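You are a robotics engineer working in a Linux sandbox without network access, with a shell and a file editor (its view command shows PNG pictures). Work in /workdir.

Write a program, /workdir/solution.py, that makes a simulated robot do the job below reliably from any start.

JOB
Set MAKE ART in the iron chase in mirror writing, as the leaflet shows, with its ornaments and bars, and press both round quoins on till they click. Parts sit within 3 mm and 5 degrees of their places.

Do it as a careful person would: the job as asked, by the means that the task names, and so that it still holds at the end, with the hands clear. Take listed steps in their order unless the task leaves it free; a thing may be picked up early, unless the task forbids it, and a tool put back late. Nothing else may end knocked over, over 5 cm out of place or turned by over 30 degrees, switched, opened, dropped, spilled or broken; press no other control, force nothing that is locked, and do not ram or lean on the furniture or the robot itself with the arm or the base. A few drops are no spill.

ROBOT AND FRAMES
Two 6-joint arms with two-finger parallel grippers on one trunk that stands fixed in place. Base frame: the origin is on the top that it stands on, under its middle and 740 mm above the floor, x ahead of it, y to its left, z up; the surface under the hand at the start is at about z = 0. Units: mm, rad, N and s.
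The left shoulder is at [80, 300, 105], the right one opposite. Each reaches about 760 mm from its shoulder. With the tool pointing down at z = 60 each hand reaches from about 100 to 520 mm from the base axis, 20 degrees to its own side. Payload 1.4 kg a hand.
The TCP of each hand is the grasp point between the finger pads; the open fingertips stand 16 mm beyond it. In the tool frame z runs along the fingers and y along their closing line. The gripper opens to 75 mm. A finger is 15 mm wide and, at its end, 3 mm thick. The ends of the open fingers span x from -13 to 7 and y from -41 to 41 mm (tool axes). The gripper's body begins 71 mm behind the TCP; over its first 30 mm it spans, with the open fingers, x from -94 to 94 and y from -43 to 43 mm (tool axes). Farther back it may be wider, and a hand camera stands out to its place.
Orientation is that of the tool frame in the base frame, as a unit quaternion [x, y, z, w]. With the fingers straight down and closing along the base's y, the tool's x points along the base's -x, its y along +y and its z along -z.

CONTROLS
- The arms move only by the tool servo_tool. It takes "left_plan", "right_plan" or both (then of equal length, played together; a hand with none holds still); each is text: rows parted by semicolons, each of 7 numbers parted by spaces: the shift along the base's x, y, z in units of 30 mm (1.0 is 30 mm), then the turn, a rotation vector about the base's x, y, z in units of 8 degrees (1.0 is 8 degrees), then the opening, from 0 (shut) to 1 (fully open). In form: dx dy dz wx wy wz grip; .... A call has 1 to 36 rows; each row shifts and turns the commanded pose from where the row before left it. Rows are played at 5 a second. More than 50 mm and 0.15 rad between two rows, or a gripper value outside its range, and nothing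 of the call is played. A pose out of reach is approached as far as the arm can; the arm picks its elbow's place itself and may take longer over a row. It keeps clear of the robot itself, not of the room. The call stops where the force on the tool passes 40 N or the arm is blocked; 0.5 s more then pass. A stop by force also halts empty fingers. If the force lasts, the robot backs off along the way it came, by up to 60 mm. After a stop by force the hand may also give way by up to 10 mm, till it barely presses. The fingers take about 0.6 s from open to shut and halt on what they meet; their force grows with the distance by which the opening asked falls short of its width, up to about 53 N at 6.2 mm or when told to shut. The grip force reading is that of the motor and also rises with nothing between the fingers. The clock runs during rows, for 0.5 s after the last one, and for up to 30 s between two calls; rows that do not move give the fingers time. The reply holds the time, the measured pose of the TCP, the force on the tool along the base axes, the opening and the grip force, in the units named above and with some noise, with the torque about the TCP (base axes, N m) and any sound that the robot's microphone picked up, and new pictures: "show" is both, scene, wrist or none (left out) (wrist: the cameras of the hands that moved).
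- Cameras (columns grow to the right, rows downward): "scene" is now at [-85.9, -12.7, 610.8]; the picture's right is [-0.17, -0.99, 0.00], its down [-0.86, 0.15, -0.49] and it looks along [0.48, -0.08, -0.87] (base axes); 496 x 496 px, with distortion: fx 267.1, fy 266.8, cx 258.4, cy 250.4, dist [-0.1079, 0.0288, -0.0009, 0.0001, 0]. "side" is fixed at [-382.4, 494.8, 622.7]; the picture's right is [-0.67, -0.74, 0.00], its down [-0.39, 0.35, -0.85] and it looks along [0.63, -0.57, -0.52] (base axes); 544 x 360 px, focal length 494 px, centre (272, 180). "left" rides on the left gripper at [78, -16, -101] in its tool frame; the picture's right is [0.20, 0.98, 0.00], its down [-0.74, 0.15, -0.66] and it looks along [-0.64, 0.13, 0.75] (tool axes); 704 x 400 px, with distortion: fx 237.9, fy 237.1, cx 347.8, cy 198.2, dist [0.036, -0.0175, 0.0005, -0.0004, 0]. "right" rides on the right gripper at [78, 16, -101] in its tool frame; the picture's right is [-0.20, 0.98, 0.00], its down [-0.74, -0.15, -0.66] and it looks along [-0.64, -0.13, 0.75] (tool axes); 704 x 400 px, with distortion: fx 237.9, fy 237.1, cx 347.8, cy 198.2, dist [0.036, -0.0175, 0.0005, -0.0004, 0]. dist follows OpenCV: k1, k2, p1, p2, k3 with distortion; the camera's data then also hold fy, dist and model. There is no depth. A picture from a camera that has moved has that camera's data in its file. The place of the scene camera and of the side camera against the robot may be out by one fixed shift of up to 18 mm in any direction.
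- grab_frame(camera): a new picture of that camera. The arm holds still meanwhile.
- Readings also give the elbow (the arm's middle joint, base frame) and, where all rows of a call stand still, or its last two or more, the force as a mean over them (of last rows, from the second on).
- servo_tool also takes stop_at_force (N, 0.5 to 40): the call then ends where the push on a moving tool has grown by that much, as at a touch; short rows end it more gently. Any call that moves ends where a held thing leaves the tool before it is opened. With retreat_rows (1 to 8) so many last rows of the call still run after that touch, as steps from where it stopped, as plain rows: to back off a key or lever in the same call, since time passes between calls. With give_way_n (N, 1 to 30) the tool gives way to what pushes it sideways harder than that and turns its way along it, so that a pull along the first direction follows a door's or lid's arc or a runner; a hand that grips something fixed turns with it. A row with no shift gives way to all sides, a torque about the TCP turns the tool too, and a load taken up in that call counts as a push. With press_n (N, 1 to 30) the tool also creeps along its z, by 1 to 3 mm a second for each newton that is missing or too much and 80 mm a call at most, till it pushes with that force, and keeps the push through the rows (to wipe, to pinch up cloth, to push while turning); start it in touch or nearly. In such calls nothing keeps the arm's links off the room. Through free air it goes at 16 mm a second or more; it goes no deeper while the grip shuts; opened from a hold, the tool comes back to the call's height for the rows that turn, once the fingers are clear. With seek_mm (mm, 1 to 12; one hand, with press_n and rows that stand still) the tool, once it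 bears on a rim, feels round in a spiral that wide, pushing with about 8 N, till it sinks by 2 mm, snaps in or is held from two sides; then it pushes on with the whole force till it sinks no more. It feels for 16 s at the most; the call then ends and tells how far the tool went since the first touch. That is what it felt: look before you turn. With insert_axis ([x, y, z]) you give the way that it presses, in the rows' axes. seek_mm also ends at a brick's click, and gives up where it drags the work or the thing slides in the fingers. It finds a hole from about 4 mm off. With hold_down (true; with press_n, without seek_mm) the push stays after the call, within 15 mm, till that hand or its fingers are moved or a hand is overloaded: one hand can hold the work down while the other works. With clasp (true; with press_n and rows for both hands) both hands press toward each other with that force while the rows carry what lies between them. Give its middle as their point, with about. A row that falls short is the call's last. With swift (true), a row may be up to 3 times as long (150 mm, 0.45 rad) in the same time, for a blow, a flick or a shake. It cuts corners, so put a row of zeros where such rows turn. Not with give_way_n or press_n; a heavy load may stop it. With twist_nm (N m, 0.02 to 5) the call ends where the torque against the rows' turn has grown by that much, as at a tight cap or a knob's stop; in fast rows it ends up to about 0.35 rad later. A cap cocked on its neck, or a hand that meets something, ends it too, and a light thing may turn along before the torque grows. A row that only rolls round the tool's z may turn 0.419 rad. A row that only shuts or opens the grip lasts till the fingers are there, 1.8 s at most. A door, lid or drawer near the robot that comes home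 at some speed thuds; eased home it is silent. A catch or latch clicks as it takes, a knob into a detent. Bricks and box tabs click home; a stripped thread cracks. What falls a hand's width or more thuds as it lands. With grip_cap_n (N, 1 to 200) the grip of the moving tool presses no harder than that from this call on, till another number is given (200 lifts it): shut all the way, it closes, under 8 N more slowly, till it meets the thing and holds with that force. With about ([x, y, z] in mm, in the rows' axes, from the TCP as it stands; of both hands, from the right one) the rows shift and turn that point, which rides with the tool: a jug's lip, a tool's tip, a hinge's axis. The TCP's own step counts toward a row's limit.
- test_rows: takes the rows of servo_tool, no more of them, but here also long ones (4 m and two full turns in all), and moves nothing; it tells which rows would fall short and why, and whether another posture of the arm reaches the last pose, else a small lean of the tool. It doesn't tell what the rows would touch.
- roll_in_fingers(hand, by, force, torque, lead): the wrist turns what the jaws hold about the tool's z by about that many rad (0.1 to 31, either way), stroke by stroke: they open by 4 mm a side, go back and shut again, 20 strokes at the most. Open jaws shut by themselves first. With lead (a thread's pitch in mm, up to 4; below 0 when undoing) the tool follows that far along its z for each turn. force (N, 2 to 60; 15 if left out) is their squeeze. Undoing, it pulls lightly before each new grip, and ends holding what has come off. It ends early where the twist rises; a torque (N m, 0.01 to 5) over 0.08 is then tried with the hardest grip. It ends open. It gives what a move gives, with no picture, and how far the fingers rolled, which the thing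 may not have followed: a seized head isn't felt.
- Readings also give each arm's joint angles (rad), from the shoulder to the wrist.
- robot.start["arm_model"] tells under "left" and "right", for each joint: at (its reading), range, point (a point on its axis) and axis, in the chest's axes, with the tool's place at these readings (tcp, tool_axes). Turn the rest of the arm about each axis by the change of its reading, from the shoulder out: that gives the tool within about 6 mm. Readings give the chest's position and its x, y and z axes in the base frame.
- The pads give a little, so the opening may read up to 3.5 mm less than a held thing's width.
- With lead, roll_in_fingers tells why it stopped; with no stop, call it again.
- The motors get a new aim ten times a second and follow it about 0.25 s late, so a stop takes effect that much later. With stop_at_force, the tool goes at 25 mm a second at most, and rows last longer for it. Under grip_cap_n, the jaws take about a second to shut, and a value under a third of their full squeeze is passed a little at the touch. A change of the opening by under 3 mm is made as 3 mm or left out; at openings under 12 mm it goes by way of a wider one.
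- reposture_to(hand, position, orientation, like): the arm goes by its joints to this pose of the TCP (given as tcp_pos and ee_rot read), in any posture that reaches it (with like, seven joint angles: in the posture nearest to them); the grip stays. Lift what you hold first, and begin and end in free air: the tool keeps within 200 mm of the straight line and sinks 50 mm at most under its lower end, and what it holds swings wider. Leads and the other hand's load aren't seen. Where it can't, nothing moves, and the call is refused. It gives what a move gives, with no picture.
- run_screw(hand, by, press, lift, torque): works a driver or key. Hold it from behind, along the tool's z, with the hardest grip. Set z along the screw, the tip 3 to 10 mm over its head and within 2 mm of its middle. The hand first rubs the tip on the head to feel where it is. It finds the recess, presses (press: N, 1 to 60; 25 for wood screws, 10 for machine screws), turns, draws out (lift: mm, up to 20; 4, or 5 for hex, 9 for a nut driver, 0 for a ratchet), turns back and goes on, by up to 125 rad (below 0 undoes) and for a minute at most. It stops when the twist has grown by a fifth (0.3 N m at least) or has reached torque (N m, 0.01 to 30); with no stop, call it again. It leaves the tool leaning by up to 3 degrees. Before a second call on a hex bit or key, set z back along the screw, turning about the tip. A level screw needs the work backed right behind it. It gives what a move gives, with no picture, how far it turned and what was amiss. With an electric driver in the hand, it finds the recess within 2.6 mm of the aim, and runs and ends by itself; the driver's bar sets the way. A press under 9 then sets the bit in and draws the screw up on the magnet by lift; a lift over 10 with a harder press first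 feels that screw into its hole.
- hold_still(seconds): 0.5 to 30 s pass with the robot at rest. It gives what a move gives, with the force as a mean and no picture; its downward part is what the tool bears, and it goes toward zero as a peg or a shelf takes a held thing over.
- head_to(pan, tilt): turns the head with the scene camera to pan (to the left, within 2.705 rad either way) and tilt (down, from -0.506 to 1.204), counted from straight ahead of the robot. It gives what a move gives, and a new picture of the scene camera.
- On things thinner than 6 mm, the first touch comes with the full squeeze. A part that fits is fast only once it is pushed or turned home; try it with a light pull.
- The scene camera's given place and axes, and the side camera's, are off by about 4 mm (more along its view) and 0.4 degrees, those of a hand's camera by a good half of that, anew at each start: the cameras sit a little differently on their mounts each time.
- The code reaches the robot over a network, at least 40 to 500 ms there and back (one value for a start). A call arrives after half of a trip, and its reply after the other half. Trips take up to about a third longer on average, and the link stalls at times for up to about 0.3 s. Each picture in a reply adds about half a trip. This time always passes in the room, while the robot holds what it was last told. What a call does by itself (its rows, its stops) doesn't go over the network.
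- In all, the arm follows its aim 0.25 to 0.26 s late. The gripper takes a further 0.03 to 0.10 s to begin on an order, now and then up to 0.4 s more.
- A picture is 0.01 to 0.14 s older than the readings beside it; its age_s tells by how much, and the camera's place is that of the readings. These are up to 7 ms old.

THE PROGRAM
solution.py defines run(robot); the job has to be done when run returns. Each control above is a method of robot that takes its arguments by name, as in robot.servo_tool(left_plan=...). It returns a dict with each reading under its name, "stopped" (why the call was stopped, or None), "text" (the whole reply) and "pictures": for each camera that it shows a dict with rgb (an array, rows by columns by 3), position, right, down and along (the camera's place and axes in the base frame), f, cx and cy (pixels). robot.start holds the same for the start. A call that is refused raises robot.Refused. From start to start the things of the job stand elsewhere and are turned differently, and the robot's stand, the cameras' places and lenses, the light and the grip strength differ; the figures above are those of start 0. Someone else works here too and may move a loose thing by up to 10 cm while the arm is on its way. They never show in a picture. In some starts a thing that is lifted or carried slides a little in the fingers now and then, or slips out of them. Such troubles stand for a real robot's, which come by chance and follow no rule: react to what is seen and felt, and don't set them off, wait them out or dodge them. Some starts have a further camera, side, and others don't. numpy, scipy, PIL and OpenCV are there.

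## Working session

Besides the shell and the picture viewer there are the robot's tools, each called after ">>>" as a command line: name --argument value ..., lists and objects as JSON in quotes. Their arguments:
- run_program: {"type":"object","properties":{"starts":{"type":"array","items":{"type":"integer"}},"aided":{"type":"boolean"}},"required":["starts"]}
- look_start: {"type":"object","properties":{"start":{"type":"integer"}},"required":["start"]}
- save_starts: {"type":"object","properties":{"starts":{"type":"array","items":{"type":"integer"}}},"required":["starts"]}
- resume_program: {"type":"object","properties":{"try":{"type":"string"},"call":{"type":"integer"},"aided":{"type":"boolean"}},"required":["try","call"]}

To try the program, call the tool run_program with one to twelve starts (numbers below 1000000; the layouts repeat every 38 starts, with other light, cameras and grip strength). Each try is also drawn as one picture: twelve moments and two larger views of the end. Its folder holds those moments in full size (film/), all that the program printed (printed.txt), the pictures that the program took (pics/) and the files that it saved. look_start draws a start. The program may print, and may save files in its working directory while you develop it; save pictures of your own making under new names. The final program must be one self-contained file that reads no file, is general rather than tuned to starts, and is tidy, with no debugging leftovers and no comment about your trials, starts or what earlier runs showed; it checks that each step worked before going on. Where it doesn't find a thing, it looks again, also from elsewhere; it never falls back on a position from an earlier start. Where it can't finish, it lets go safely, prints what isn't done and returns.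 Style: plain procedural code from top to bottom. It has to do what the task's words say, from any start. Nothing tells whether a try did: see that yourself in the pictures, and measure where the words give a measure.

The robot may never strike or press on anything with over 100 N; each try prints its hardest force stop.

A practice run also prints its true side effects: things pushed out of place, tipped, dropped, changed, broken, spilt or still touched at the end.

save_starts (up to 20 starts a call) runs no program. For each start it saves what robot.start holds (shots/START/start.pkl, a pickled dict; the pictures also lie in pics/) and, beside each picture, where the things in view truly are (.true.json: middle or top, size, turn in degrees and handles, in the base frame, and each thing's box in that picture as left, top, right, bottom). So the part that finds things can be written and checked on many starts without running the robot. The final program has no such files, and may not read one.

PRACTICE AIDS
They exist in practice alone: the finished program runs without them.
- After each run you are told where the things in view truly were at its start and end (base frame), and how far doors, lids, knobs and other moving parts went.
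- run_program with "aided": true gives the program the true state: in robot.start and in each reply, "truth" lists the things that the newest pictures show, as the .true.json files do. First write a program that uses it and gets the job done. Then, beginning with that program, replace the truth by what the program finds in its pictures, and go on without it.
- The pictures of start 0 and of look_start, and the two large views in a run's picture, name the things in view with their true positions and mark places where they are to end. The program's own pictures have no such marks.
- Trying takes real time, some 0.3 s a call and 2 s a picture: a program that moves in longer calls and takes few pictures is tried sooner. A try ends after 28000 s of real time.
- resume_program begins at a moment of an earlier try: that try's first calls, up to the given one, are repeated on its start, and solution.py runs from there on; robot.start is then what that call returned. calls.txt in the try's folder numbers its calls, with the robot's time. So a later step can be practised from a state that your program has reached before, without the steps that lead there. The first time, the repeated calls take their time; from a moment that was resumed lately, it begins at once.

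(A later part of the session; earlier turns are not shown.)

```bash
cd /workdir && cat src/80_plan.py src/40_room.py
```

```text
# ---------------------------------------------------------------- choosing grips

HOVER = 34.   # how far over a grip or a place the hand stops to look
TIP_HEIGHT = {'long bar': 3.5, 'side bar': 3.5, 'quoin': 8.}   # of the fingertips over a part's underside; blocks: 7
SHUT = finger_points(0)
LEANS = (0, 8, 16, 24, 32, 40, -10, -20, -30, -38)   # the hand's tilt, in degrees
QUARTER_TURNS = ((48, -38), (40, -38), (48, -30), (-38, 48), (-38, 40), (-30, 48))


def grips_for(kind, leans=LEANS, sides=(0,)):
    """Ways to hold a part with the hand tilted by those degrees. pose is the tool's pose in the part's frame."""
    grips, count = [], 16 if kind == 'quoin' else 4 if kind in GLYPHS else 2
    for yaw, lean, side in product(np.arange(count) * 2 * np.pi / count, np.radians(leans), np.radians(sides)):
        length, width = SIZE[kind][:2] if abs(np.cos(yaw)) > .5 else SIZE[kind][1::-1]
        places = (0, -22, 22, -34, 34, -46, 46) if length > 50 else (0,)
        if kind in GLYPHS and abs(lean) > .5:
            places = (0, np.sign(lean) * (8 - length / 2), np.sign(lean) * (4 - length / 2))
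        for along in places:
            pose = flat(0, 0, yaw) @ tool((along, 0, 0), 0, lean, side) @ shift(1.5, 0, -8)
            pose = raised(pose, TIP_HEIGHT.get(kind, 7.) - apply(pose, SHUT)[:, 2].min())
            pose = raised(pose, max(0, 2.5 - apply(pose, finger_points(width + 14))[:, 2].min()) if side else 0)
            cost = (lean / .3) ** 2 * (1 if lean > 0 else 2) + (3.5 * along / length) ** 2 + (side / .1) ** 2
            grips.append(Record(pose=pose, width=width, cost=cost))
    return grips


def toppled_grips(kind, lie, leans):
    """Ways to hold a part that lies so, with the hand tilted by a first angle where it takes the part and by a
    second where it lays it down. laid is the part's pose then; only grips that turn it toward upright count."""
    grips, count = [], 16 if kind == 'quoin' and lie[2, 2] < -.7 else 4
    for yaw, (first, second) in product(np.arange(count) * 2 * np.pi / count, np.radians(leans)):
        laid = lie if first == second else grounded(kind, rot([0, first - second, 0]) @ rot([0, 0, -yaw]) @ lie[:3, :3])
        pose = inv(lie) @ tool(middle_of(kind, lie), yaw, first) @ shift(1.5, 0, -8)
        for T in (lie, laid):
            pose = inv(T) @ raised(T @ pose, max(0, 3.5 - apply(T @ pose, SHUT)[:, 2].min()))
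        cost = (first / .5) ** 2 if first == second else 5 * (np.pi / 2 - abs(first - second)) + (first < 0)
        if first == second or laid[2, 2] > lie[2, 2] + .5:
            grips.append(Record(pose=pose, width=SIZE[kind][np.abs(pose[:3, 1]).argmax()], laid=laid,
                                cost=cost + middle_of(kind, laid)[2] / 10))
    return grips


def turns_of(kind):
    """The turns about the upright that leave a part as it was."""
    count = 16 if kind == 'quoin' else 2 if kind in HALF_TURN_ALIKE else 1
    return [flat(0, 0, 2 * np.pi * k / count) for k in range(count)]


def strain(job, arm, poses):
    """A cost for working at each pose: nothing with room in all joints and all round and far from earlier
    trouble, and infinite out of reach."""
    poses, offsets = np.array(poses), job.belief[arm.slots]
    joints, hovering = ik(arm.hand, poses), raised(poses, HOVER)
    room = np.minimum(joint_room(joints - offsets), joint_room(ik(arm.hand, hovering) - offsets))
    hovering[:, :2, 3] += 16 * np.c_[np.cos(joints[:, 0]), np.sin(joints[:, 0])]
    leeway, foot = np.minimum(room, joint_room(ik(arm.hand, hovering) - offsets)), foot_room(arm.hand, poses)
    wrist = wrist_room(job, arm.hand, poses)
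    cost = sum(weight * np.maximum(0, 1 - share) ** 2
               for weight, share in ((3, leeway / .3), (10, foot / 18), (10, wrist / 40)))
    for q in arm.troubles:
        apart = ((joints - q) ** 2).sum(1)
        cost += 6 * np.exp(-apart / .06) + 6 * np.exp(-apart / .0002)
    return np.where((room > .05) & (foot > -20) & (wrist > 8), cost, np.inf)


def can_work_at(job, arm, goal, force=3., stir=6.):
    """Whether the hand has a route to a pose, and the robot lets it stir there and bear down with a force."""
    q = ik(arm.hand, goal)
    around = [ik(arm.hand, shift(*(stir * np.array(way))) @ goal)
              for way in ((1, 0, -.8), (0, 1, -.8), (-1, 0, -.8), (0, -1, -.8))]
    pressing = q + lead_for(arm.hand, q, (0, 0, 0), (0, 0, -force))
    if find_route(job, arm, raised(goal, HOVER), [q, *around, pressing]) is None:
        trace('say', job, 'CANNOT work at', arm.hand, goal[:3, 3], q)  #D
        arm.troubles.append(q)
        return False
    return True


def room_on_way_down(pose, balls, boxes):
    return clearance([raised(pose, up) for up in (0, 6, 14, HOVER)], balls, boxes)


def opening_for(job, arm, part, grip, pose):
    """The widest useful opening with which the hand gets down to a part at that pose, or None."""
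    goal = pose @ grip.pose
    boxes = obstacles(job, arm, goal[:3, 3], part)
    for extra, need in ((20, 6), (14, 4), (9, 2), (6, 1)):
        balls = hand_balls(arm.hand, grip.width + extra)
        if lowest(goal, balls[balls[:, 3] > 0]) > 6 and room_on_way_down(goal, balls, boxes) > need:
            return grip.width + extra
    return None


def drop_for(job, arm, part, in_hand, width, seat):
    """Where to set a part down, short of its seat, so that it and the fingers have room. Gives seat and room."""
    goal = job.chase @ seat @ inv(in_hand)
    boxes, hand = obstacles(job, arm, goal[:3, 3], part), hand_balls(arm.hand, width + 3)
    if part.kind == 'quoin':
        return seat, room_on_way_down(goal, hand, boxes)
    balls = np.vstack([hand, part_balls(part.kind, in_hand)])
    boxes = [b for b in boxes if clearance([goal], balls, [b]) < 25]
    gaps = [(9.5, 11, 12.5) if axis == LENGTHWISE.get(part.kind) else (4, 5.5, 7, 8.5, 10, 12, 15) for axis in (0, 1)]
    offsets = np.array([(-x, -y, 0) for x in gaps[0] for y in gaps[1]])
    points = apply(goal, balls[:, :3]) + (offsets @ job.chase[:3, :3].T)[:, None]
    rooms = np.minimum(*[(distances(points + (0, 0, up), boxes) - balls[:, 3]).min(1) for up in (0, 9)])
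    best = np.argmax(np.minimum(rooms, 4.5) + offsets.sum(1) / 10)
    return shift(*offsets[best]) @ seat, rooms[best]


def ways_to_pick(job, part, grips):
    """Those of the grips with which the arms can take a part from where it lies, cheapest first."""
    ways, pose = [], pose_of(job, part)
    for arm in job.arms.values():
        for number, cost in enumerate(strain(job, arm, [pose @ grip.pose for grip in grips])):
            grip = grips[number]
            opening = opening_for(job, arm, part, grip, pose) if cost < np.inf else None
            if opening:
                ways.append(Record(arm=arm, grip=grip, number=number, opening=opening, seat=None, spot=None,
                                   cost=cost + grip.cost + (20 - opening + grip.width) ** 2 / 60
                                   + .3 * (arm.hand != job.hand)))
    return sorted(ways, key=lambda way: way.cost)


def ways_to_set(job, part, seat):
    """The grips with which the arms can set a part in its seat, cheapest first."""
    ways, grips, rooms = [], grips_for(part.kind), {}
    for arm in job.arms.values():
        for turn in turns_of(part.kind):
            for number, cost in enumerate(strain(job, arm, [job.chase @ seat @ turn @ grip.pose for grip in grips])):
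                grip = grips[number]
                key = arm.hand, np.rint(100 * turn @ grip.pose).astype(int).tobytes()
                if cost < np.inf and key not in rooms:
                    rooms[key] = drop_for(job, arm, part, inv(grip.pose), grip.width, seat @ turn)[1]
                if cost < np.inf and rooms[key] > 1:
                    ways.append(Record(arm=arm, grip=grip, number=number, seat=seat @ turn,
                                       cost=cost + max(0, 3 - rooms[key])))
    return sorted(ways, key=lambda way: way.cost + way.grip.cost)


def free_spots(job, part, lie):
    """Poses on the table with room round them for a part that lies so."""
    clear = cv2.erode(table_top(job).astype(np.uint8), np.ones((15, 15), np.uint8)) > 0
    points = GROUND[::3, ::3][(clear & job.bare)[::3, ::3]]
    points = points[(points[:, 0] > 100) & (points[:, 0] < 500) & (np.abs(points[:, 1]) < 480)]
    spots = np.array([flat(x, y, yaw) for x, y, _ in points for yaw in np.arange(12) * np.pi / 6]).reshape(-1, 4, 4)
    along = np.array([(k * (SIZE[part.kind][0] - 14) / 4, 0, 5, 1) for k in range(-2, 3)])
    points = np.einsum('pij,nj->pni', spots, along)[..., :3]
    return spots[distances(points, obstacles(job, without=part) + job.tins).min(1) > 48] @ lie


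def roomy(job, arm, part, goal, width):
    """Whether the hand has ample room to lay a part down at a pose of the tool, and to open there."""
    balls = np.vstack([hand_balls(arm.hand, width + extra) for extra in (0, 20)])
    boxes = obstacles(job, arm, goal[:3, 3], part)
    return lowest(goal, balls[balls[:, 3] > 0]) > 6 and room_on_way_down(goal, balls, boxes) > 8


def plan_relay(job, part, picks, sets, lie=np.eye(4)):
    """The cheapest way to lay a part on the table so that a second grip takes it further, or None."""
    spots = free_spots(job, part, lie)
    if not (len(spots) and picks and sets):
        return None
    picks, sets = picks[:16], sets[:16]
    first = np.array([way.cost + strain(job, way.arm, spots @ way.grip.pose) for way in picks])
    second = np.array([way.cost + way.grip.cost + strain(job, way.arm, spots @ way.grip.pose) for way in sets])
    carried = sum(np.linalg.norm(spots[:, :2, 3] - T[:2, 3], axis=1) for T in (pose_of(job, part), job.chase))
    costs = first.min(0) + second.min(0) + carried / 500
    for k in np.argsort(costs)[:min(200, np.isfinite(costs).sum())]:
        ways = picks[first[:, k].argmin()], sets[second[:, k].argmin()]
        if all(roomy(job, way.arm, part, spots[k] @ way.grip.pose, way.grip.width) for way in ways):
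            return Record(**dict(vars(ways[0]), spot=spots[k], cost=costs[k] + 2.5))
    return None


def plan_righting(job, part):
    """The cheapest way to give a toppled part a quarter turn toward upright, or else to lay it where it can get one."""
    grips = toppled_grips(part.kind, lie_of(part), QUARTER_TURNS)
    plans = [plan_relay(job, part, [way], [way], way.grip.laid) for way in ways_to_pick(job, part, grips)[:4]]
    plans = list(filter(None, plans))
    if not plans or min(plan.cost for plan in plans) > 12 and not part.relayed:
        picks = ways_to_pick(job, part, toppled_grips(part.kind, lie_of(part), np.c_[LEANS, LEANS]))
        turning = [Record(arm=arm, grip=grip, cost=3.) for grip in grips for arm in job.arms.values()]
        plans.append(plan_relay(job, part, picks, turning, lie_of(part)))
    return min(filter(None, plans), key=lambda plan: plan.cost, default=None)


def plan_for(job, part, seat):
    """The cheapest way to get a part to its seat, with one grip or by way of the table, or None.
    Grips that tilt far or sideways serve only to fetch a part that no other grip reaches."""
    if toppled(part):
        return plan_righting(job, part)
    picks, sets = ways_to_pick(job, part, grips_for(part.kind)), ways_to_set(job, part, seat)
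    unlike = sets[::len(turns_of(part.kind))]
    if not picks:
        picks = ways_to_pick(job, part, grips_for(part.kind, (0, 16, 32, 40, 48), (0, -9, 9, -17, 17)))
        return plan_relay(job, part, picks, unlike)
    taking = {(way.arm.hand, way.number): way for way in picks}
    plans = [Record(**dict(vars(pick), seat=way.seat, cost=pick.cost + way.cost))
             for way in sets for pick in [taking.get((way.arm.hand, way.number))] if pick]
    if not plans or min(plan.cost for plan in plans) > 3.5 and not part.relayed:
        plans.append(plan_relay(job, part, picks, unlike))
    return min(filter(None, plans), key=lambda plan: plan.cost, default=None)


def pushing_poses(part, axis):
    """Costs and poses of the shut fingers against a part, for a push along the chase's x (0) or y (1)."""
    way, size = np.eye(3)[axis], np.array(SIZE[part.kind], float)
    own = int(abs(part.seat[axis, 1]) > .7)
    inward = np.sign(part.seat[axis, own]) * np.eye(3)[own]
    top, broad, options = FLOOR + size[2], size[1 - own], []
    for yaw, cost in ((90, 0), (-90, 0), (180, .5), (120, 1), (-120, 1), (150, 1.5), (-150, 1.5), (65, 2), (-65, 2)):
        for lean in (0, .15, .3, .45, -.2):
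            for side in (0, .15, -.15, .3, -.3):
                pose = tool((0, 0, 0), axis * np.pi / 2 + np.radians(yaw), lean, side)
                pose = raised(pose, top - 11 - apply(pose, SHUT)[:, 2].min())
                points = apply(pose, SHUT)
                front = (points @ way)[points[:, 2] < top + .5].max()
                tip = points[points[:, 2] < top - 8]
                if front - (tip @ way).max() > 3.5:
                    continue
                touch = tip.mean(0) * (1 - way) * (1, 1, 0) + front * way
                for along in (0, 17, -17, 27, -27) if broad > 50 else (0, 3, -3, 6, -6):
                    face = apply(part.seat, np.eye(3)[1 - own] * along - inward * size[own] / 2) * (1, 1, 0)
                    options.append((cost + (lean / .25) ** 2 + (side / .15) ** 2 + 5 * abs(along) / broad,
                                    shift(*(face - touch)) @ pose))
    return options


def plan_push(job, part, axis, gap):
    """An arm, a pose of its fingers against a part, and how far behind that they can come down; or None."""
    way, options, ranked = np.eye(3)[axis], pushing_poses(part, axis), []
    for arm in job.arms.values():
        costs = sum(strain(job, arm, [job.chase @ shift(*(way * by)) @ pose for _, pose in options])
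                    for by in (-5, gap + 6))
        around = hand_balls(arm.hand, 0), obstacles(job, arm, pose_of(job, part)[:3, 3], part)
        ranked += [(cost + more / 2 + 1.5 * (arm.hand != job.hand), arm, pose, around)
                   for (cost, pose), more in zip(options, costs) if more < np.inf]
    for back, need in ((5, 2.5), (3.5, 1.2), (2.5, .3)):
        for _, arm, pose, around in sorted(ranked, key=lambda option: option[0]):
            if clearance([job.chase @ shift(*(way * gap)) @ pose], *around) > .4 * need and \
                    room_on_way_down(job.chase @ shift(*(way * -back)) @ pose, *around) > need:
                return arm, pose, back
    return None


# ---------------------------------------------------------------- room for the hand

def finger_points(opening):
    """Points all over both fingers, in the tool's frame."""
    points = []
    for height in (0, 2, 4, 7, 10, 13, 16, 19, 23, 28, 36, 46, 52, 59, 70):
        thick = np.interp(height, (0, 28.5, 62, 70), (3, 7.5, 21.4, 26))
        back = np.interp(height, (0, 8, 36, 46, 59, 70), (-2, -11, -37, -52, -80, -92))
        for x in np.linspace(back, 6.5, int(min((6.5 - back) / 4, 6)) + 2):
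            points += [(x, side * (opening / 2 + depth), 16 - height) for side in (-1, 1) for depth in (0, thick)]
    return np.array(points)


def hand_balls(hand, opening):
    """The hand and wrist as rows of centre and radius, in the tool's frame."""
    fingers = finger_points(opening)
    body = [(x, y, -87, 20) for x in (-74, -52, -30, -8) for y in (-44, -22, 0, 22, 44)]
    body += [(-44, 0, z, 42) for z in (-130, -165, -200, -240)]
    body += [(*MOUNT[hand][1], 18), (50, MOUNT[hand][1][1], -110, 14), (20, MOUNT[hand][1][1], -115, 14)]
    return np.vstack([np.c_[fingers, np.zeros(len(fingers))], body])


def part_balls(kind, pose):
    """Points on a part's lower and upper rim, as balls without radius."""
    x, y, z = np.array(SIZE[kind]) * (.5, .5, 1)
    rims = [circle(0, 0, h, x, 16) if kind == 'quoin' else outline(corners(x, y, h), 4) for h in (0, z)]
    points = np.vstack([rim[:, :3] for rim in rims] + ([] if kind == 'quoin' else [corners(x, y, 0)]))
    return np.c_[apply(pose, points), np.zeros(len(points))]


def middle_of(kind, pose):
    return apply(pose, (0, 0, SIZE[kind][2] / 2))


def toppled(part):
    return part.pose[2, 2] < .7


def grounded(kind, R, point=(0, 0, 0)):
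    """The pose of a part that is turned by R and touches the level of a point, with its middle over that point."""
    rims = part_balls(kind, np.eye(4))[:, :3] * (1, 1, GLYPH_TOP / BLOCK_TOP if kind in GLYPHS else 1)
    return frame(R, point - middle_of(kind, frame(R)) * (1, 1, 0) - (0, 0, (rims @ R[2]).min()))


def at_rest(kind, pose, level=0.):
    """The pose in which a part comes to lie on a level, on the side that is lowest now."""
    if pose[2, 2] > .7:
        return levelled(pose, level)
    up = pose[2, :3]
    side = up * (1, 1, 0) if kind == 'quoin' and abs(up[2]) < .7 else up * (np.abs(up) == np.abs(up).max())
    R = pose[:3, :3] @ rot(np.cross(side / np.linalg.norm(side), up))
    return grounded(kind, R, np.r_[middle_of(kind, pose)[:2], level])


def lie_of(part):
    """The pose of a part as it lies, without its place and its turn about the upright."""
    R = at_rest(part.kind, part.pose)[:3, :3]
    x, y, _ = R[:, 2 if abs(R[2, 2]) < .7 else 0]
    return grounded(part.kind, rot([0, 0, -np.arctan2(y, x)]) @ R)


def distances(points, boxes):
    """How far each point is from the nearest box; inside one it is below zero."""
    least = np.full(points.shape[:-1], np.inf)
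    for into, low, high in boxes:
        local = apply(into, points)
        beyond = np.maximum(low - local, local - high)
        least = np.minimum(least, np.linalg.norm(np.maximum(beyond, 0), axis=-1) + np.minimum(beyond.max(-1), 0))
    return least


def clearance(poses, balls, boxes):
    """The least distance between the boxes and the balls, carried to each of the poses."""
    return (distances(np.array([apply(T, balls[:, :3]) for T in poses]), boxes) - balls[:, 3]).min()


def lowest(pose, balls):
    return (apply(pose, balls[:, :3])[:, 2] - balls[:, 3]).min()


def robot_boxes():
    """The mast of the head and the feet of the arms."""
    boxes = [box(flat(0, 0, yaw), (-52, -52, -50), (52, 22, 60)) for yaw in np.arange(8) * np.pi / 4]
    boxes.append(box(frame(rot([0, -.28, 0]), (0, 0, 40)), (-32, -32, 0), (32, 32, 600)))
    for hand in HANDS:
        foot = shift(*BASE[hand][:2], 0)
        boxes += [box(foot, (-52, -52, -50), (52, 52, 150)), box(foot, (-42, -105, -50), (42, 105, 22))]
    return boxes


def drawn_back(boxes, part):
    """The boxes, each made so much narrower that it is clear of a part which seems to reach into it."""
    rim = part_balls(part.kind, part.pose)[:, :3] * (1, 1, 0)
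    backs = [max(0., 5 - distances(rim, [one]).min()) * np.array([1, 1, 0]) for one in boxes]
    return [(into, low + back, high - back) for (into, low, high), back in zip(boxes, backs)]


def pose_of(job, part):
    return part.pose if part.seat is None else job.chase @ part.seat


def obstacles(job, arm=None, near=None, without=None):
    """Boxes for all that the arm's hand must not meet; with near, parts far from that point are left out."""
    boxes = drawn_back(robot_boxes(), without) if without is not None and without.seat is None else robot_boxes()
    boxes += job.furniture + chase_boxes(job.chase)[:4]
    boxes += [box(flat(*BASE[other.hand][:2], other.rest), (-170, -65, 125), (265, 65, 480))
              for other in job.arms.values() if arm is not None and other is not arm]
    boxes += [box(job.chase, (x - 3, y - 3, 0), (x + 3, y + 3, PIN_TOP)) for x, y in PINS]
    for part in job.parts:
        if part is without or part.held:
            continue
        pose = pose_of(job, part)
        if near is None or np.linalg.norm(pose[:2, 3] - near[:2]) < 220:
            into, low, high = part_box(part.kind, pose)
            boxes.append((into, low, high + (0, 0, 1.5 if part.kind in GLYPHS else 0)))
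    return boxes


def foot_room(hand, poses):
    """About how much nearer to the foot of an arm the robot would let this hand come, at each of the poses."""
    balls = np.array([(-20, 22, -54, 108), (-20, -22, -54, 108), (*MOUNT[hand][1], 76), (-2, 0, 6, 75)])
    points = np.einsum('pij,nj->pni', poses[:, :3, :3], balls[:, :3]) + poses[:, None, :3, 3]
    points -= np.where(points[..., 1:2] > 0, BASE['left'], BASE['right'])
    points[..., 2] = np.maximum(points[..., 2] - 19, 0)
    return (np.linalg.norm(points, axis=2) - balls[:, 3]).min(1)


def wrist_room(job, hand, poses):
    """How far the housing that stands out ahead of the wrist is from the leaflet and the wall, at each pose."""
    poses = np.array(poses)
    joints = ik(hand, poses)
    yaw, pitch = joints[:, 0], joints[:, 1:4].sum(1)
    ahead = np.c_[np.cos(yaw) * np.cos(pitch), np.sin(yaw) * np.cos(pitch), -np.sin(pitch)]
    return distances(poses[:, :3, :3] @ WRIST_AT + poses[:, :3, 3] + 50 * ahead, job.furniture) - 55


def reachable(job, arm, poses, margin=.04):
    poses = np.array(poses)
    return (joint_room(ik(arm.hand, poses) - job.belief[arm.slots]) > margin) & (foot_room(arm.hand, poses) > -20)


def raised(pose, by):
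    return shift(0, 0, by) @ pose
```

```bash
cd /workdir && cat src/30_edges.py; cat dev/w4.py dev/w5.py; cat dev/lib.py dev/main.py dev/hooks.py
```

```text
# ---------------------------------------------------------------- fitting a thing's edges to a picture

def view_of(picture):
    U, _, Vt = np.linalg.svd(np.array([picture['right'], picture['down'], picture['along']]).T)
    K = np.array([[picture['f'], 0, picture['cx']], [0, picture.get('fy', picture['f']), picture['cy']], [0, 0, 1]])
    rgb = picture['rgb'].astype(np.float32)
    return Record(pose=frame(U @ Vt, picture['position']), K=K, rgb=rgb, free=np.ones(rgb.shape[:2], np.uint8),
                  dist=np.array(picture.get('dist', np.zeros(5)), float))


def pixels(view, points):
    """Pixel places of points given in the camera's frame."""
    depth = np.maximum(points[..., 2], 1e-3)
    x, y = points[..., 0] / depth, points[..., 1] / depth
    k1, k2, p1, p2, k3 = view.dist
    r = np.minimum(x * x + y * y, 3.6)
    u, v = x * k + 2 * p1 * x * y + p2 * (r + 2 * x * x), y * k + 2 * p2 * x * y + p1 * (r + 2 * y * y)
    return np.clip(np.stack([view.K[0, 0] * u + view.K[0, 2], view.K[1, 1] * v + view.K[1, 2]], -1), -9999, 9999)


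def sample(image, uv, how=cv2.INTER_LINEAR):
    uv = uv.astype(np.float32)
    return cv2.remap(image, uv[..., 0], uv[..., 1], how, borderValue=0)


def line(a, b, step, trim=1.5):
    """Rows of point and direction along an edge."""
    a, b = np.array(a, float), np.array(b, float)
    length = np.linalg.norm(b - a)
    count = max(1, int(round((length - 2 * trim) / step)))
    places = trim + (length - 2 * trim) * (np.arange(count) + .5) / count
    return np.c_[a + places[:, None] * (b - a) / length, np.tile((b - a) / length, (count, 1))]


def corners(x, y, z):
    return [(x, y, z), (-x, y, z), (-x, -y, z), (x, -y, z)]


def outline(points, step):
    return np.vstack([line(a, b, step) for a, b in zip(points, points[1:] + points[:1])
                      if np.linalg.norm(np.subtract(a, b)) > 3.5])


def circle(x, y, z, radius, count):
    a = np.arange(count) * 2 * np.pi / count
    return np.c_[x + radius * np.cos(a), y + radius * np.sin(a), 0 * a + z, -np.sin(a), np.cos(a), 0 * a]


def glyph_mask(kind):
    """The glyph on a grid of 0.2 mm that spans 60 mm."""
    return cv2.fillPoly(np.zeros((301, 301), np.uint8),
                        [np.rint((np.array(p) + 30) * 5).astype(np.int32) for p in GLYPHS[kind]], 1)


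SOFT_GLYPHS = {kind: cv2.GaussianBlur(glyph_mask(kind).astype(np.float32), (0, 0), 5) for kind in GLYPHS}


def edges_of(kind, eye, plain=False):
    """The edges of a thing that an eye sees, both in the thing's frame. plain leaves a block's glyph out."""
    if kind == 'chase':
        edges = np.vstack([outline(corners(*OUTER, WALL_TOP), 3), outline(corners(*OUTER, 0), 12),
                           outline(corners(*INNER, WALL_TOP), 3)])
        return edges[~hidden(eye, edges[:, :3], chase_boxes(np.eye(4)))]
    x, y, z = np.array(SIZE[kind]) * (.5, .5, 1)
    if kind == 'quoin':
        toward, spread = np.arctan2(eye[1], eye[0]), np.arccos(min(1., x / np.hypot(*eye[:2])))
        top, foot = circle(0, 0, z, x - .3, 48), circle(0, 0, 0, QUOIN_FOOT, 32)
        flanks = [line((x * np.cos(a), x * np.sin(a), 8), (x * np.cos(a), x * np.sin(a), z), 1.5)
                  for a in (toward - spread, toward + spread)]
        top = top if eye[2] > z else top[top[:, :2] @ eye[:2] > x * x]
        if eye[2] < 0:
            return np.vstack([top, foot, circle(0, 0, 0, BORE, 12)] + flanks)
        return np.vstack([top, foot[foot[:, :2] @ eye[:2] > QUOIN_FOOT * (x + .35 * eye[2])]] + flanks)
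    step, x, y, z = (2, x, y, z) if kind in GLYPHS else (2.5, x - .25, y - .25, z - .25)
    top, foot = corners(x, y, z), corners(x, y, 0)
    edges = np.vstack([outline(top, step), outline(foot, step)] + [line(a, b, step) for a, b in zip(top, foot)])
    edges = edges[~hidden(eye, edges[:, :3], [box(np.eye(4), (-x, -y, 0), (x, y, z))])]
    if plain or kind not in GLYPHS:
        return edges
    glyph = np.vstack([outline([(*p, GLYPH_TOP) for p in shape], step) for shape in GLYPHS[kind]])
    glyph[(eye[0] - glyph[:, 0]) * glyph[:, 4] > (eye[1] - glyph[:, 1]) * glyph[:, 3], 2] = z
    outward = np.r_[np.full(len(edges), -1.2), np.full(len(glyph), 1.2)][:, None]
    edges, mask = np.vstack([edges, glyph]), glyph_mask(kind)
    beside = edges[:, :2] + outward * np.c_[edges[:, 4], -edges[:, 3]]
    covered = np.zeros(len(edges), bool)
    for height in np.linspace(z, GLYPH_TOP, 3):
        on_ray = beside + (eye[:2] - beside) * np.maximum(height - edges[:, 2:3], 0) / (eye[2] - edges[:, 2:3])
        cell = np.clip(np.rint((on_ray + 30) * 5).astype(int), 0, 300)
        covered |= (mask[cell[:, 1], cell[:, 0]] > 0) & (edges[:, 2] > z - .1)
    return edges[~covered]


def finger_edges(opening):
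    edges = []
    for side in (-1, 1):
        p = FINGER * (1, side, 1) + (0, side * opening / 2, 0)
        edges += [line(p[0], p[1], 1, 2), line(p[1], p[2], 1, .8), line(p[3], p[4], 1, .8),
                  line(p[4], p[5], 1.5, 2), line(p[5], p[6], 1.5, 2)]
    return np.vstack(edges)


def mask_gripper(view, mount, opening):
    """Marks the gripper's own pixels as not free."""
    hulls = [np.array([(x, y, z) for x, z in ((11, -58), (-60, -58), (11, -150), (-60, -150)) for y in (-45, 45)])]
    for side in (-1, 1):
        tip = np.vstack([FINGER[1:6], [(6.5, 0, -12.5), (-29, 0, -12.5), (-29, 5, -12.5)]])
        root = np.array([(6.5, 0, -12.5), (6.5, 7.5, -12.5), (-29, 0, -12.5), (8, 26, -52), (8, 26, -75),
                         (8, 0, -75), (-70, 0, -58), (-60, 26, -75)])
        hulls += [p * (1, side, 1) + (0, side * opening / 2, 0) for p in (tip, root)]
    for hull in hulls:
        uv = np.rint(pixels(view, apply(inv(mount), hull))).astype(np.int32)
        cv2.fillConvexPoly(view.free, cv2.convexHull(uv), 0)
    view.free = cv2.erode(view.free, np.ones((5, 5), np.uint8))


def probe_edges(view, pose, edges, reach):
    """For each edge point: how a twist of the pose moves it across its edge, and the contrast along that way."""
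    points = edges[:, :3]
    uv = pixels(view, apply(pose, points))
    tangent = pixels(view, apply(pose, points + edges[:, 3:])) - uv
    tangent /= np.linalg.norm(tangent, axis=1, keepdims=True) + 1e-9
    normal = tangent[:, ::-1] * (1, -1)
    steps = np.diag([1e-2] * 3 + [1e-4] * 3)
    slopes = np.stack([((pixels(view, apply(nudged(pose, s), points)) - uv) * normal).sum(1) / s.sum()
                       for s in steps], 1)
    across = np.arange(-reach - 3, reach + 3.01, .5)
    grid = uv[:, None] + across[None, :, None] * normal[:, None]
    colours = np.mean([sample(view.rgb, grid + s * tangent[:, None], cv2.INTER_CUBIC)
                       for s in (-1.5, -.5, .5, 1.5)], 0)
    inside = ((grid > 4) & (grid < np.array(view.free.shape[::-1]) - 5)).all(2)
    free = (sample(view.free, grid, cv2.INTER_NEAREST) > 0) & inside & (apply(pose, points)[:, 2:] > 20)
    change = 2 * np.linalg.norm(gaussian_filter1d(colours, 1.6, axis=1, order=1), axis=2)
    contrast = free * change / (np.linalg.norm(gaussian_filter1d(colours, 3, axis=1), axis=2) + 40)
    return slopes, across[6:-6], contrast[:, 6:-6], free[:, 6:-6]


def fit_edges(view, guess, doubt, visible):
    """Fits a pose in the camera's frame. doubt is the covariance of the guess; visible(pose) gives the edges."""
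    scales = np.linalg.cholesky(doubt + 1e-12 * np.eye(6))
    u, random = np.zeros(6), np.random.default_rng(0)
    failed = Record(pose=guess, twist=np.zeros(6), doubt=doubt, share=0., count=0, expected=0)
    for spread in (1, .4, .15):
        pose = nudged(guess, scales @ u)
        edges = visible(pose)
        if len(edges) < 8:
            return failed
        slopes, _, _, free = probe_edges(view, pose, edges, 4)
        if free.any(1).sum() < 8:
            return failed
        reach = 3 * spread * np.percentile(np.linalg.norm(slopes @ scales, axis=1)[free.any(1)], 80)
        if reach < 2:
            break
        reach = int(np.clip(reach, 4, 70))
        slopes, across, contrast, free = probe_edges(view, pose, edges, reach)
        used = free.any(1)
        A, contrast, free = slopes[used] @ scales, contrast[used], free[used]
        peaks = np.clip((contrast * (contrast >= maximum_filter1d(contrast, 5, axis=1)) - .008) / .04, 0, 1)
        mean, cov = np.zeros(6), np.eye(6) * spread ** 2
        for _ in range(9):
            tries = np.vstack([mean, random.multivariate_normal(mean, cov, 2000)])
            blur = max(2., .4 * np.sqrt(np.median(((A @ cov) * A).sum(1))))
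            reward = np.where(free, np.minimum(gaussian_filter1d(peaks, blur, axis=1) * blur * 2.507, 1), .3)
            cell = np.clip(np.rint((tries @ A.T + reach) * 2).astype(int), 0, len(across) - 1)
            score = reward[np.arange(len(A)), cell].sum(1) - .5 * ((tries + u) ** 2).sum(1)
            best = tries[np.argsort(-score)[:50]]
            mean, cov = best[:16].mean(0), 1.3 * np.cov(best.T) + 1e-8 * np.eye(6)
        u = u + mean
    for reach, noise in ((4, 1.5), (3, 1.), (2, .6), (2, .4)):
        pose = nudged(guess, scales @ u)
        edges = visible(pose)
        if len(edges) < 8:
            return failed
        slopes, across, contrast, free = probe_edges(view, pose, edges, reach)
        A, middle = slopes @ scales, contrast[:, 1:-1]
        is_peak = (middle > contrast[:, :-2]) & (middle >= contrast[:, 2:]) & free[:, :-2] & free[:, 2:]
        merit = is_peak * np.minimum(middle, .08) * np.exp(-(across[1:-1] / reach) ** 2)
        k, i = merit.argmax(1) + 1, np.arange(len(A))
        before, peak, after = contrast[i, k - 1], contrast[i, k], contrast[i, k + 1]
        found = across[k] + np.clip(.25 * (before - after) / np.minimum(before - 2 * peak + after, -1e-9), -1, 1)
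        trust, step = np.clip((peak - .008) / .04, 0, 1) * (merit.max(1) > 0), np.zeros(6)
        for _ in range(5):
            weight = trust / (1 + ((found - A @ step) / noise) ** 2) ** 2
            information = (A.T * weight) @ A + np.eye(6)
            step = np.linalg.solve(information, (A.T * weight) @ found - u)
        u = u + step
    count = int(((np.abs(found - A @ step) < 1) & (trust > .1)).sum())
    expected = free[:, len(across) // 2].sum()
    return Record(pose=nudged(guess, scales @ u), twist=scales @ u, count=count, expected=expected,
                  doubt=scales @ np.linalg.inv(information) @ scales.T, share=count / max(1, expected))


def overhang(view, kind, pose, covers):
    """How far along its length a bar lies from that pose, going by where the colour of its top ends."""
    half, top, eye = SIZE[kind][0] / 2, SIZE[kind][2], apply(inv(pose), view.pose[:3, 3])
    along, shifts = np.arange(-half - 35, half + 36), np.arange(-30, 31)
    points = np.c_[along, 0 * along, 0 * along + top]
    uv = pixels(view, apply(inv(view.pose) @ pose, points))[None]
    shown = (sample(view.free, uv, cv2.INTER_NEAREST)[0] > 0) & ~hidden(eye, points, covers)
    logs, middle = np.log(sample(view.rgb, uv)[0] + 10), shown & (np.abs(along) < .7 * half)
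    if middle.sum() < 10:
        return 0
    own = np.median(logs[middle & (logs.sum(1) >= np.percentile(logs[middle].sum(1), 70))], 0)
    alike = np.linalg.norm(np.diff(logs - own), axis=1) < .2
    shown &= logs.max(1) > own.max() - .6
    enter = along - shifts[:, None]
    leave = enter + (along - eye[0]) * top / (eye[2] - top)
    past = (np.minimum(enter, leave) > half) | (np.maximum(enter, leave) < -half)
    wrong = (shown & np.where(alike, past, np.abs(enter) < half)).sum(1) + .1 * np.abs(shifts)
    return shifts[wrong.argmin()] if wrong[shifts == 0] - wrong.min() > 2.5 else 0


def fit_thing(view, kind, guess, doubt, covers=(), held=False, plain=False):
    """Fits a thing's pose in the base frame; covers are boxes in the frame of the guess that may hide it."""
    to_camera = inv(view.pose) @ guess

    def visible(pose):
        edges = edges_of(kind, inv(pose)[:3, 3], plain)
        if kind == 'chase':
            return edges[~hidden(inv(pose)[:3, 3], edges[:, :3], covers)]
        return edges[~hidden(inv(to_camera)[:3, 3], apply(inv(to_camera) @ pose, edges[:, :3]), covers)]

    fit = fit_edges(view, to_camera, doubt, visible)
    if kind in LENGTHWISE and not held:
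        moved = [(into @ inv(to_camera) @ fit.pose, low, high) for into, low, high in covers]
        along = overhang(view, kind, view.pose @ fit.pose, moved)
        if along: trace('say', None, 'OVERHANG', kind, along, fit.share)  #D
        if along:
            other = fit_edges(view, to_camera @ shift(fit.twist[0] + along, 0, 0), doubt, visible)
            fit = other if other.share > fit.share else fit
    fit.pose = view.pose @ fit.pose
    return fit


def spread_of(*sigmas):
    return np.diag(np.square(sigmas))


# true against reckoned place of the held quoin, in the chase's frame
exec(open('/workdir/dev/c1.py').read())
import re
for run in sys.argv[1:]:
    V=pickle.load(open(f'runs/{run}/views.pkl','rb')); T=pickle.load(open(f'runs/{run}/truths.pkl','rb'))
    by={p:t for c,p,t in T[::-1]}
    print(run)
    for call in sorted({r['call'] for r in V}):
        R=[r for r in V if r['call']==call]
        c=[r for r in R if r['kind']=='chase']; q=[r for r in R if r['kind']=='quoin']
        if not(c and q) or call not in by: continue
        cam_c=inv(c[-1]['cam'])@c[-1]['pose']; cam_q=inv(q[-1]['cam'])@q[-1]['pose']
        rel=inv(cam_c)@cam_q
        m=apply(rel,(0,0,9.5))
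        t=by[call]; C=[x for x in t if x['name']=='iron chase']
        if not C: continue
        Cp=flat(*C[0]['centre'][:2],np.radians(C[0]['yaw']))
        if abs(wrap(yaw_of(Cp)-yaw_of(c[-1]['pose'])))>1.5: Cp=Cp@flat(0,0,np.pi)
        Q=[(apply(inv(Cp),x['centre']),x['tilt']) for x in t if x['name']=='round quoin']
        tq,tilt=min(Q,key=lambda x:np.linalg.norm(x[0]-m))
        pin=min(PINS,key=lambda p:np.linalg.norm(m[:2]-p)); o=np.r_[pin,14.5]
        if np.linalg.norm((m-o)[:2])>15: continue
        B=[(apply(inv(Cp),x['centre'])[1].round(1),x['tilt']) for x in t if x['name']=='long spacing bar']
        print(' #%d'%call,'seen',m-o,'true',tq-o,'err',m-tq,'tilt seen %.1f true %d'%(np.degrees(np.arccos(rel[2,2])),tilt),'eye',apply(inv(cam_c),(0,0,0))-o,'sh %.2f %.2f'%(c[-1]['share'],q[-1]['share']),[(float(a),b) for a,b in B if a<0])
exec(open('/workdir/dev/c1.py').read())
def trace(what,job,*a):
    if what=='fit': print('   fit',a[1],'%.2f'%a[2].share,a[2].count,a[2].expected,a[2].twist[:3])
st=sorted(glob.glob('runs/049_start2042/state_*.pkl'))[-1]
ims=[]
for k in (966,968,970):
  for within in (2.5,4.,6.):
    job=Record(**pickle.load(open(st,'rb')))
    job.parts=[p for p in job.parts if p.place is not None and p.place!=13]
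    j=json.load(open(f'runs/048_start2042/pics/{k}_right.json')); j['rgb']=cv2.imread(f'runs/048_start2042/pics/{k}_right.png')[:,:,::-1]
    view=view_of(j); arm=view.arm=job.arms['right']
    told=view.pose@inv(frame(rot(MOUNT['right'][0]),MOUNT['right'][1]))
    view.joints=ik('right',told); view.pose=camera_pose(view,job.belief); mask_gripper(view,arm.mount,75)
    job.doubt=job.doubt+np.diag(FIRST_DOUBT**2)*.05
    print(k,within,see_chase(job,view))
    part=next(p for p in job.parts if p.place==10)
    print('  ',see_seated(job,view,part,within),offset_of(part))
  ims.append(draw(view,[('long bar',job.chase@part.seat)],2)[:440,:1000] if k==966 else draw(view,[('long bar',job.chase@part.seat)],2)[:440,200:1200])
cv2.imwrite('v/a.png',np.vstack(ims))
import pickle,time,glob,sys,json,os
exec(''.join(open(f).read() for f in sorted(glob.glob('/workdir/src/*.py'))))
np.set_printoptions(suppress=True,linewidth=220,precision=2)
def trace(*a): pass
def pic(run,k): return sorted([f for f in glob.glob(f'/workdir/runs/{run}/pics/*.png') if not os.path.basename(f).startswith('000_')],key=lambda f:int(os.path.basename(f).split('_')[0]))[k-1-int(open(f'/workdir/runs/{run}/npics.txt').read())]
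def load_view(run,rec):
    f=pic(run,rec['call'])
    rgb=cv2.imread(f)[:,:,::-1].astype(np.float32)
    return Record(pose=rec['cam'],K=rec['K'],dist=rec['dist'],rgb=rgb,free=np.ones(rgb.shape[:2],np.uint8))
def draw(view,items,s=2):
    im=cv2.resize(view.rgb[:,:,::-1].astype(np.uint8),None,fx=s,fy=s,interpolation=cv2.INTER_CUBIC)
    for kind,pose in items:
        T=inv(view.pose)@pose;E=edges_of(kind,inv(T)[:3,3])
        for p in pixels(view,apply(T,E[:,:3])): cv2.circle(im,tuple(np.rint((p+.5)*s-.5).astype(int).tolist()),1,(0,255,0),-1)
    return im
def show(run,calls,s=2,out='/workdir/v/a.png',cols=1,crop=None):
    V=pickle.load(open(f'/workdir/runs/{run}/views.pkl','rb'));ims=[]
    for c in calls:
        R=[r for r in V if r['call']==c]
        if R: im=draw(load_view(run,R[-1]),[(r['kind'],r['pose']) for r in R],s)
        else: im=cv2.resize(cv2.imread(pic(run,c)),None,fx=s,fy=s,interpolation=cv2.INTER_CUBIC)
        if crop: im=im[int(crop[1]*s):int(crop[3]*s),int(crop[0]*s):int(crop[2]*s)]
        ims.append(cv2.putText(np.ascontiguousarray(im),str(c),(5,22),0,.7,(0,0,255),2))
    H=max(i.shape[0] for i in ims);W=max(i.shape[1] for i in ims)
    ims=[cv2.copyMakeBorder(i,0,H-i.shape[0],0,W-i.shape[1],0) for i in ims]
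    while len(ims)%cols: ims.append(ims[0]*0)
    cv2.imwrite(out,np.vstack([np.hstack(ims[i:i+cols]) for i in range(0,len(ims),cols)]))
RESUME = None
def resumed(job):
    return load_job(job.robot, RESUME) if RESUME else job

import pickle, time
np.set_printoptions(suppress=True, linewidth=220, precision=2)
DEV = Record(truths=[], data=[], log=open('trace.txt', 'w'), calls=0, pics=0, views=[], last=None, truth=None, t0=time.time(), t=0)
def say(*a):
    print('[%d %.0fs]' % (DEV.calls, DEV.t), *[round(x, 2) if isinstance(x, float) else x for x in a], file=DEV.log); DEV.log.flush()
class Spy:
    def __init__(self, robot): self.r = robot; self.start = robot.start; self.Refused = robot.Refused
    def __getattr__(self, name):
        def call(**k):
            reply = getattr(self.r, name)(**k); DEV.calls += 1; DEV.t = reply.get('t', DEV.t); DEV.last = reply
            DEV.pics += len(reply.get('pictures') or {})
            if reply.get('truth'): DEV.truth = reply['truth']; DEV.truths.append((DEV.calls, DEV.pics, reply['truth']))
            extra = [l for l in reply['text'].split('\n') if not l.startswith(('t:', 'taken', 'stops so far', 'left_', 'right_', 'chest', 'head pan', 'left joints allow', 'right joints allow'))]
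            if extra: say('TEXT', name, extra)
            return reply
        return call
def trace(what, job, *a):
    if what == 'send':
        arm, r = a; h = arm.hand
        DEV.data.append((h, arm.q, arm.aim, r.get(h + '_mean force'), r[h + '_wrist_force'], r[h + '_ft_torque'], DEV.calls))
        say('  send', h, tool_pose(job, arm)[:3, 3], 'lag', (1e3 * (arm.aim - arm.q)).round(0), 'F', r.get(h + '_mean force'), 'open', r[h + '_opening'], r[h + '_grip_force'])
    elif what == 'settle': say(' settle', *a[1:])
    elif what == 'travel': say(' travel', a[0].hand, a[1], a[2], len(a[3]))
    elif what == 'look':
        a[1].call = DEV.pics; say(' look #%d' % DEV.pics, a[0].hand if a[0] else 'scene')
    elif what == 'fit':
        view, kind, fit, doubt = a
        say(' fit', kind, 'share', fit.share, fit.count, 'd', fit.twist * [1, 1, 1, 1e3, 1e3, 1e3], 'sd', np.sqrt(np.diag(fit.doubt)) * [1, 1, 1, 1e3, 1e3, 1e3], 'at', fit.pose[:3, 3], np.degrees(yaw_of(fit.pose)))
        DEV.views.append(dict(call=view.call, kind=kind, K=view.K, dist=view.dist, cam=view.pose, pose=fit.pose, share=fit.share, hand=view.arm.hand if view.arm else 'scene'))
    elif what == 'state':
        pickle.dump({k: v for k, v in vars(job).items() if k != 'robot'}, open('state_%04d.pkl' % DEV.calls, 'wb')); say('STATE', *a)
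        pickle.dump(DEV.truths, open('truths.pkl', 'wb'))
        pickle.dump(DEV.views, open('views.pkl', 'wb')); open('npics.txt', 'w').write(str(DEV.pics)); pickle.dump(DEV.data, open('data.pkl', 'wb'))
    elif what == 'end':
        if DEV.truth: judge(job)
        open('npics.txt', 'w').write(str(DEV.pics)); pickle.dump(DEV.truths, open('truths.pkl', 'wb'))
    else: say(*a)
def judge(job):
    T = job.robot.head_to(pan=0., tilt=1.1)['truth']
    C = next((true_pose(t) for t in T if t['name'] == 'iron chase'), None)
    if C is None: return say('JUDGE no chase')
    C = flat(*C[:2, 3], yaw_of(C) + np.pi * (abs(wrap(yaw_of(C) - yaw_of(job.chase))) > 1.5))
    worst, out = 0, []
    for k, place in enumerate(PLACES):
        c = [(np.linalg.norm((inv(C) @ true_pose(t))[:2, 3] - place[1:3]), i) for i, t in enumerate(T) if NAMES.get(t['name']) == place[0]]
        if not c: out.append(place[0] + ' unseen'); continue
        d, i = min(c); t = T[i]; P = inv(C) @ true_pose(t)
        yaw = 0 if place[0] == 'quoin' else np.degrees(wrap(yaw_of(P) - place[3], np.pi if place[0] in HALF_TURN_ALIKE else 2 * np.pi))
        worst = max(worst, d)
        if d > 2.3 or abs(yaw) > 3 or t['tilt'] or t['foot_top_z'][0] != 5: out.append('%s %s yaw %.0f tilt %s z %s' % (place[0], P[:2, 3] - place[1:3], yaw, t['tilt'], t['foot_top_z']))
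    say('JUDGE worst', worst, out)
NAMES = {'letter %s block' % k.lower(): k for k in 'MAKERT'}
NAMES.update({'diamond ornament block': 'diamond', 'tree ornament block': 'tree', 'long spacing bar': 'long bar', 'side bar': 'side bar', 'round quoin': 'quoin'})
def true_pose(t): return flat(t['centre'][0], t['centre'][1], np.radians(t['yaw']))
def load_job(robot, path, more=0):
    job = new_job(robot); vars(job).update(pickle.load(open(path, 'rb'))); DEV.calls = int(path[-8:-4]) + more
    return job
```

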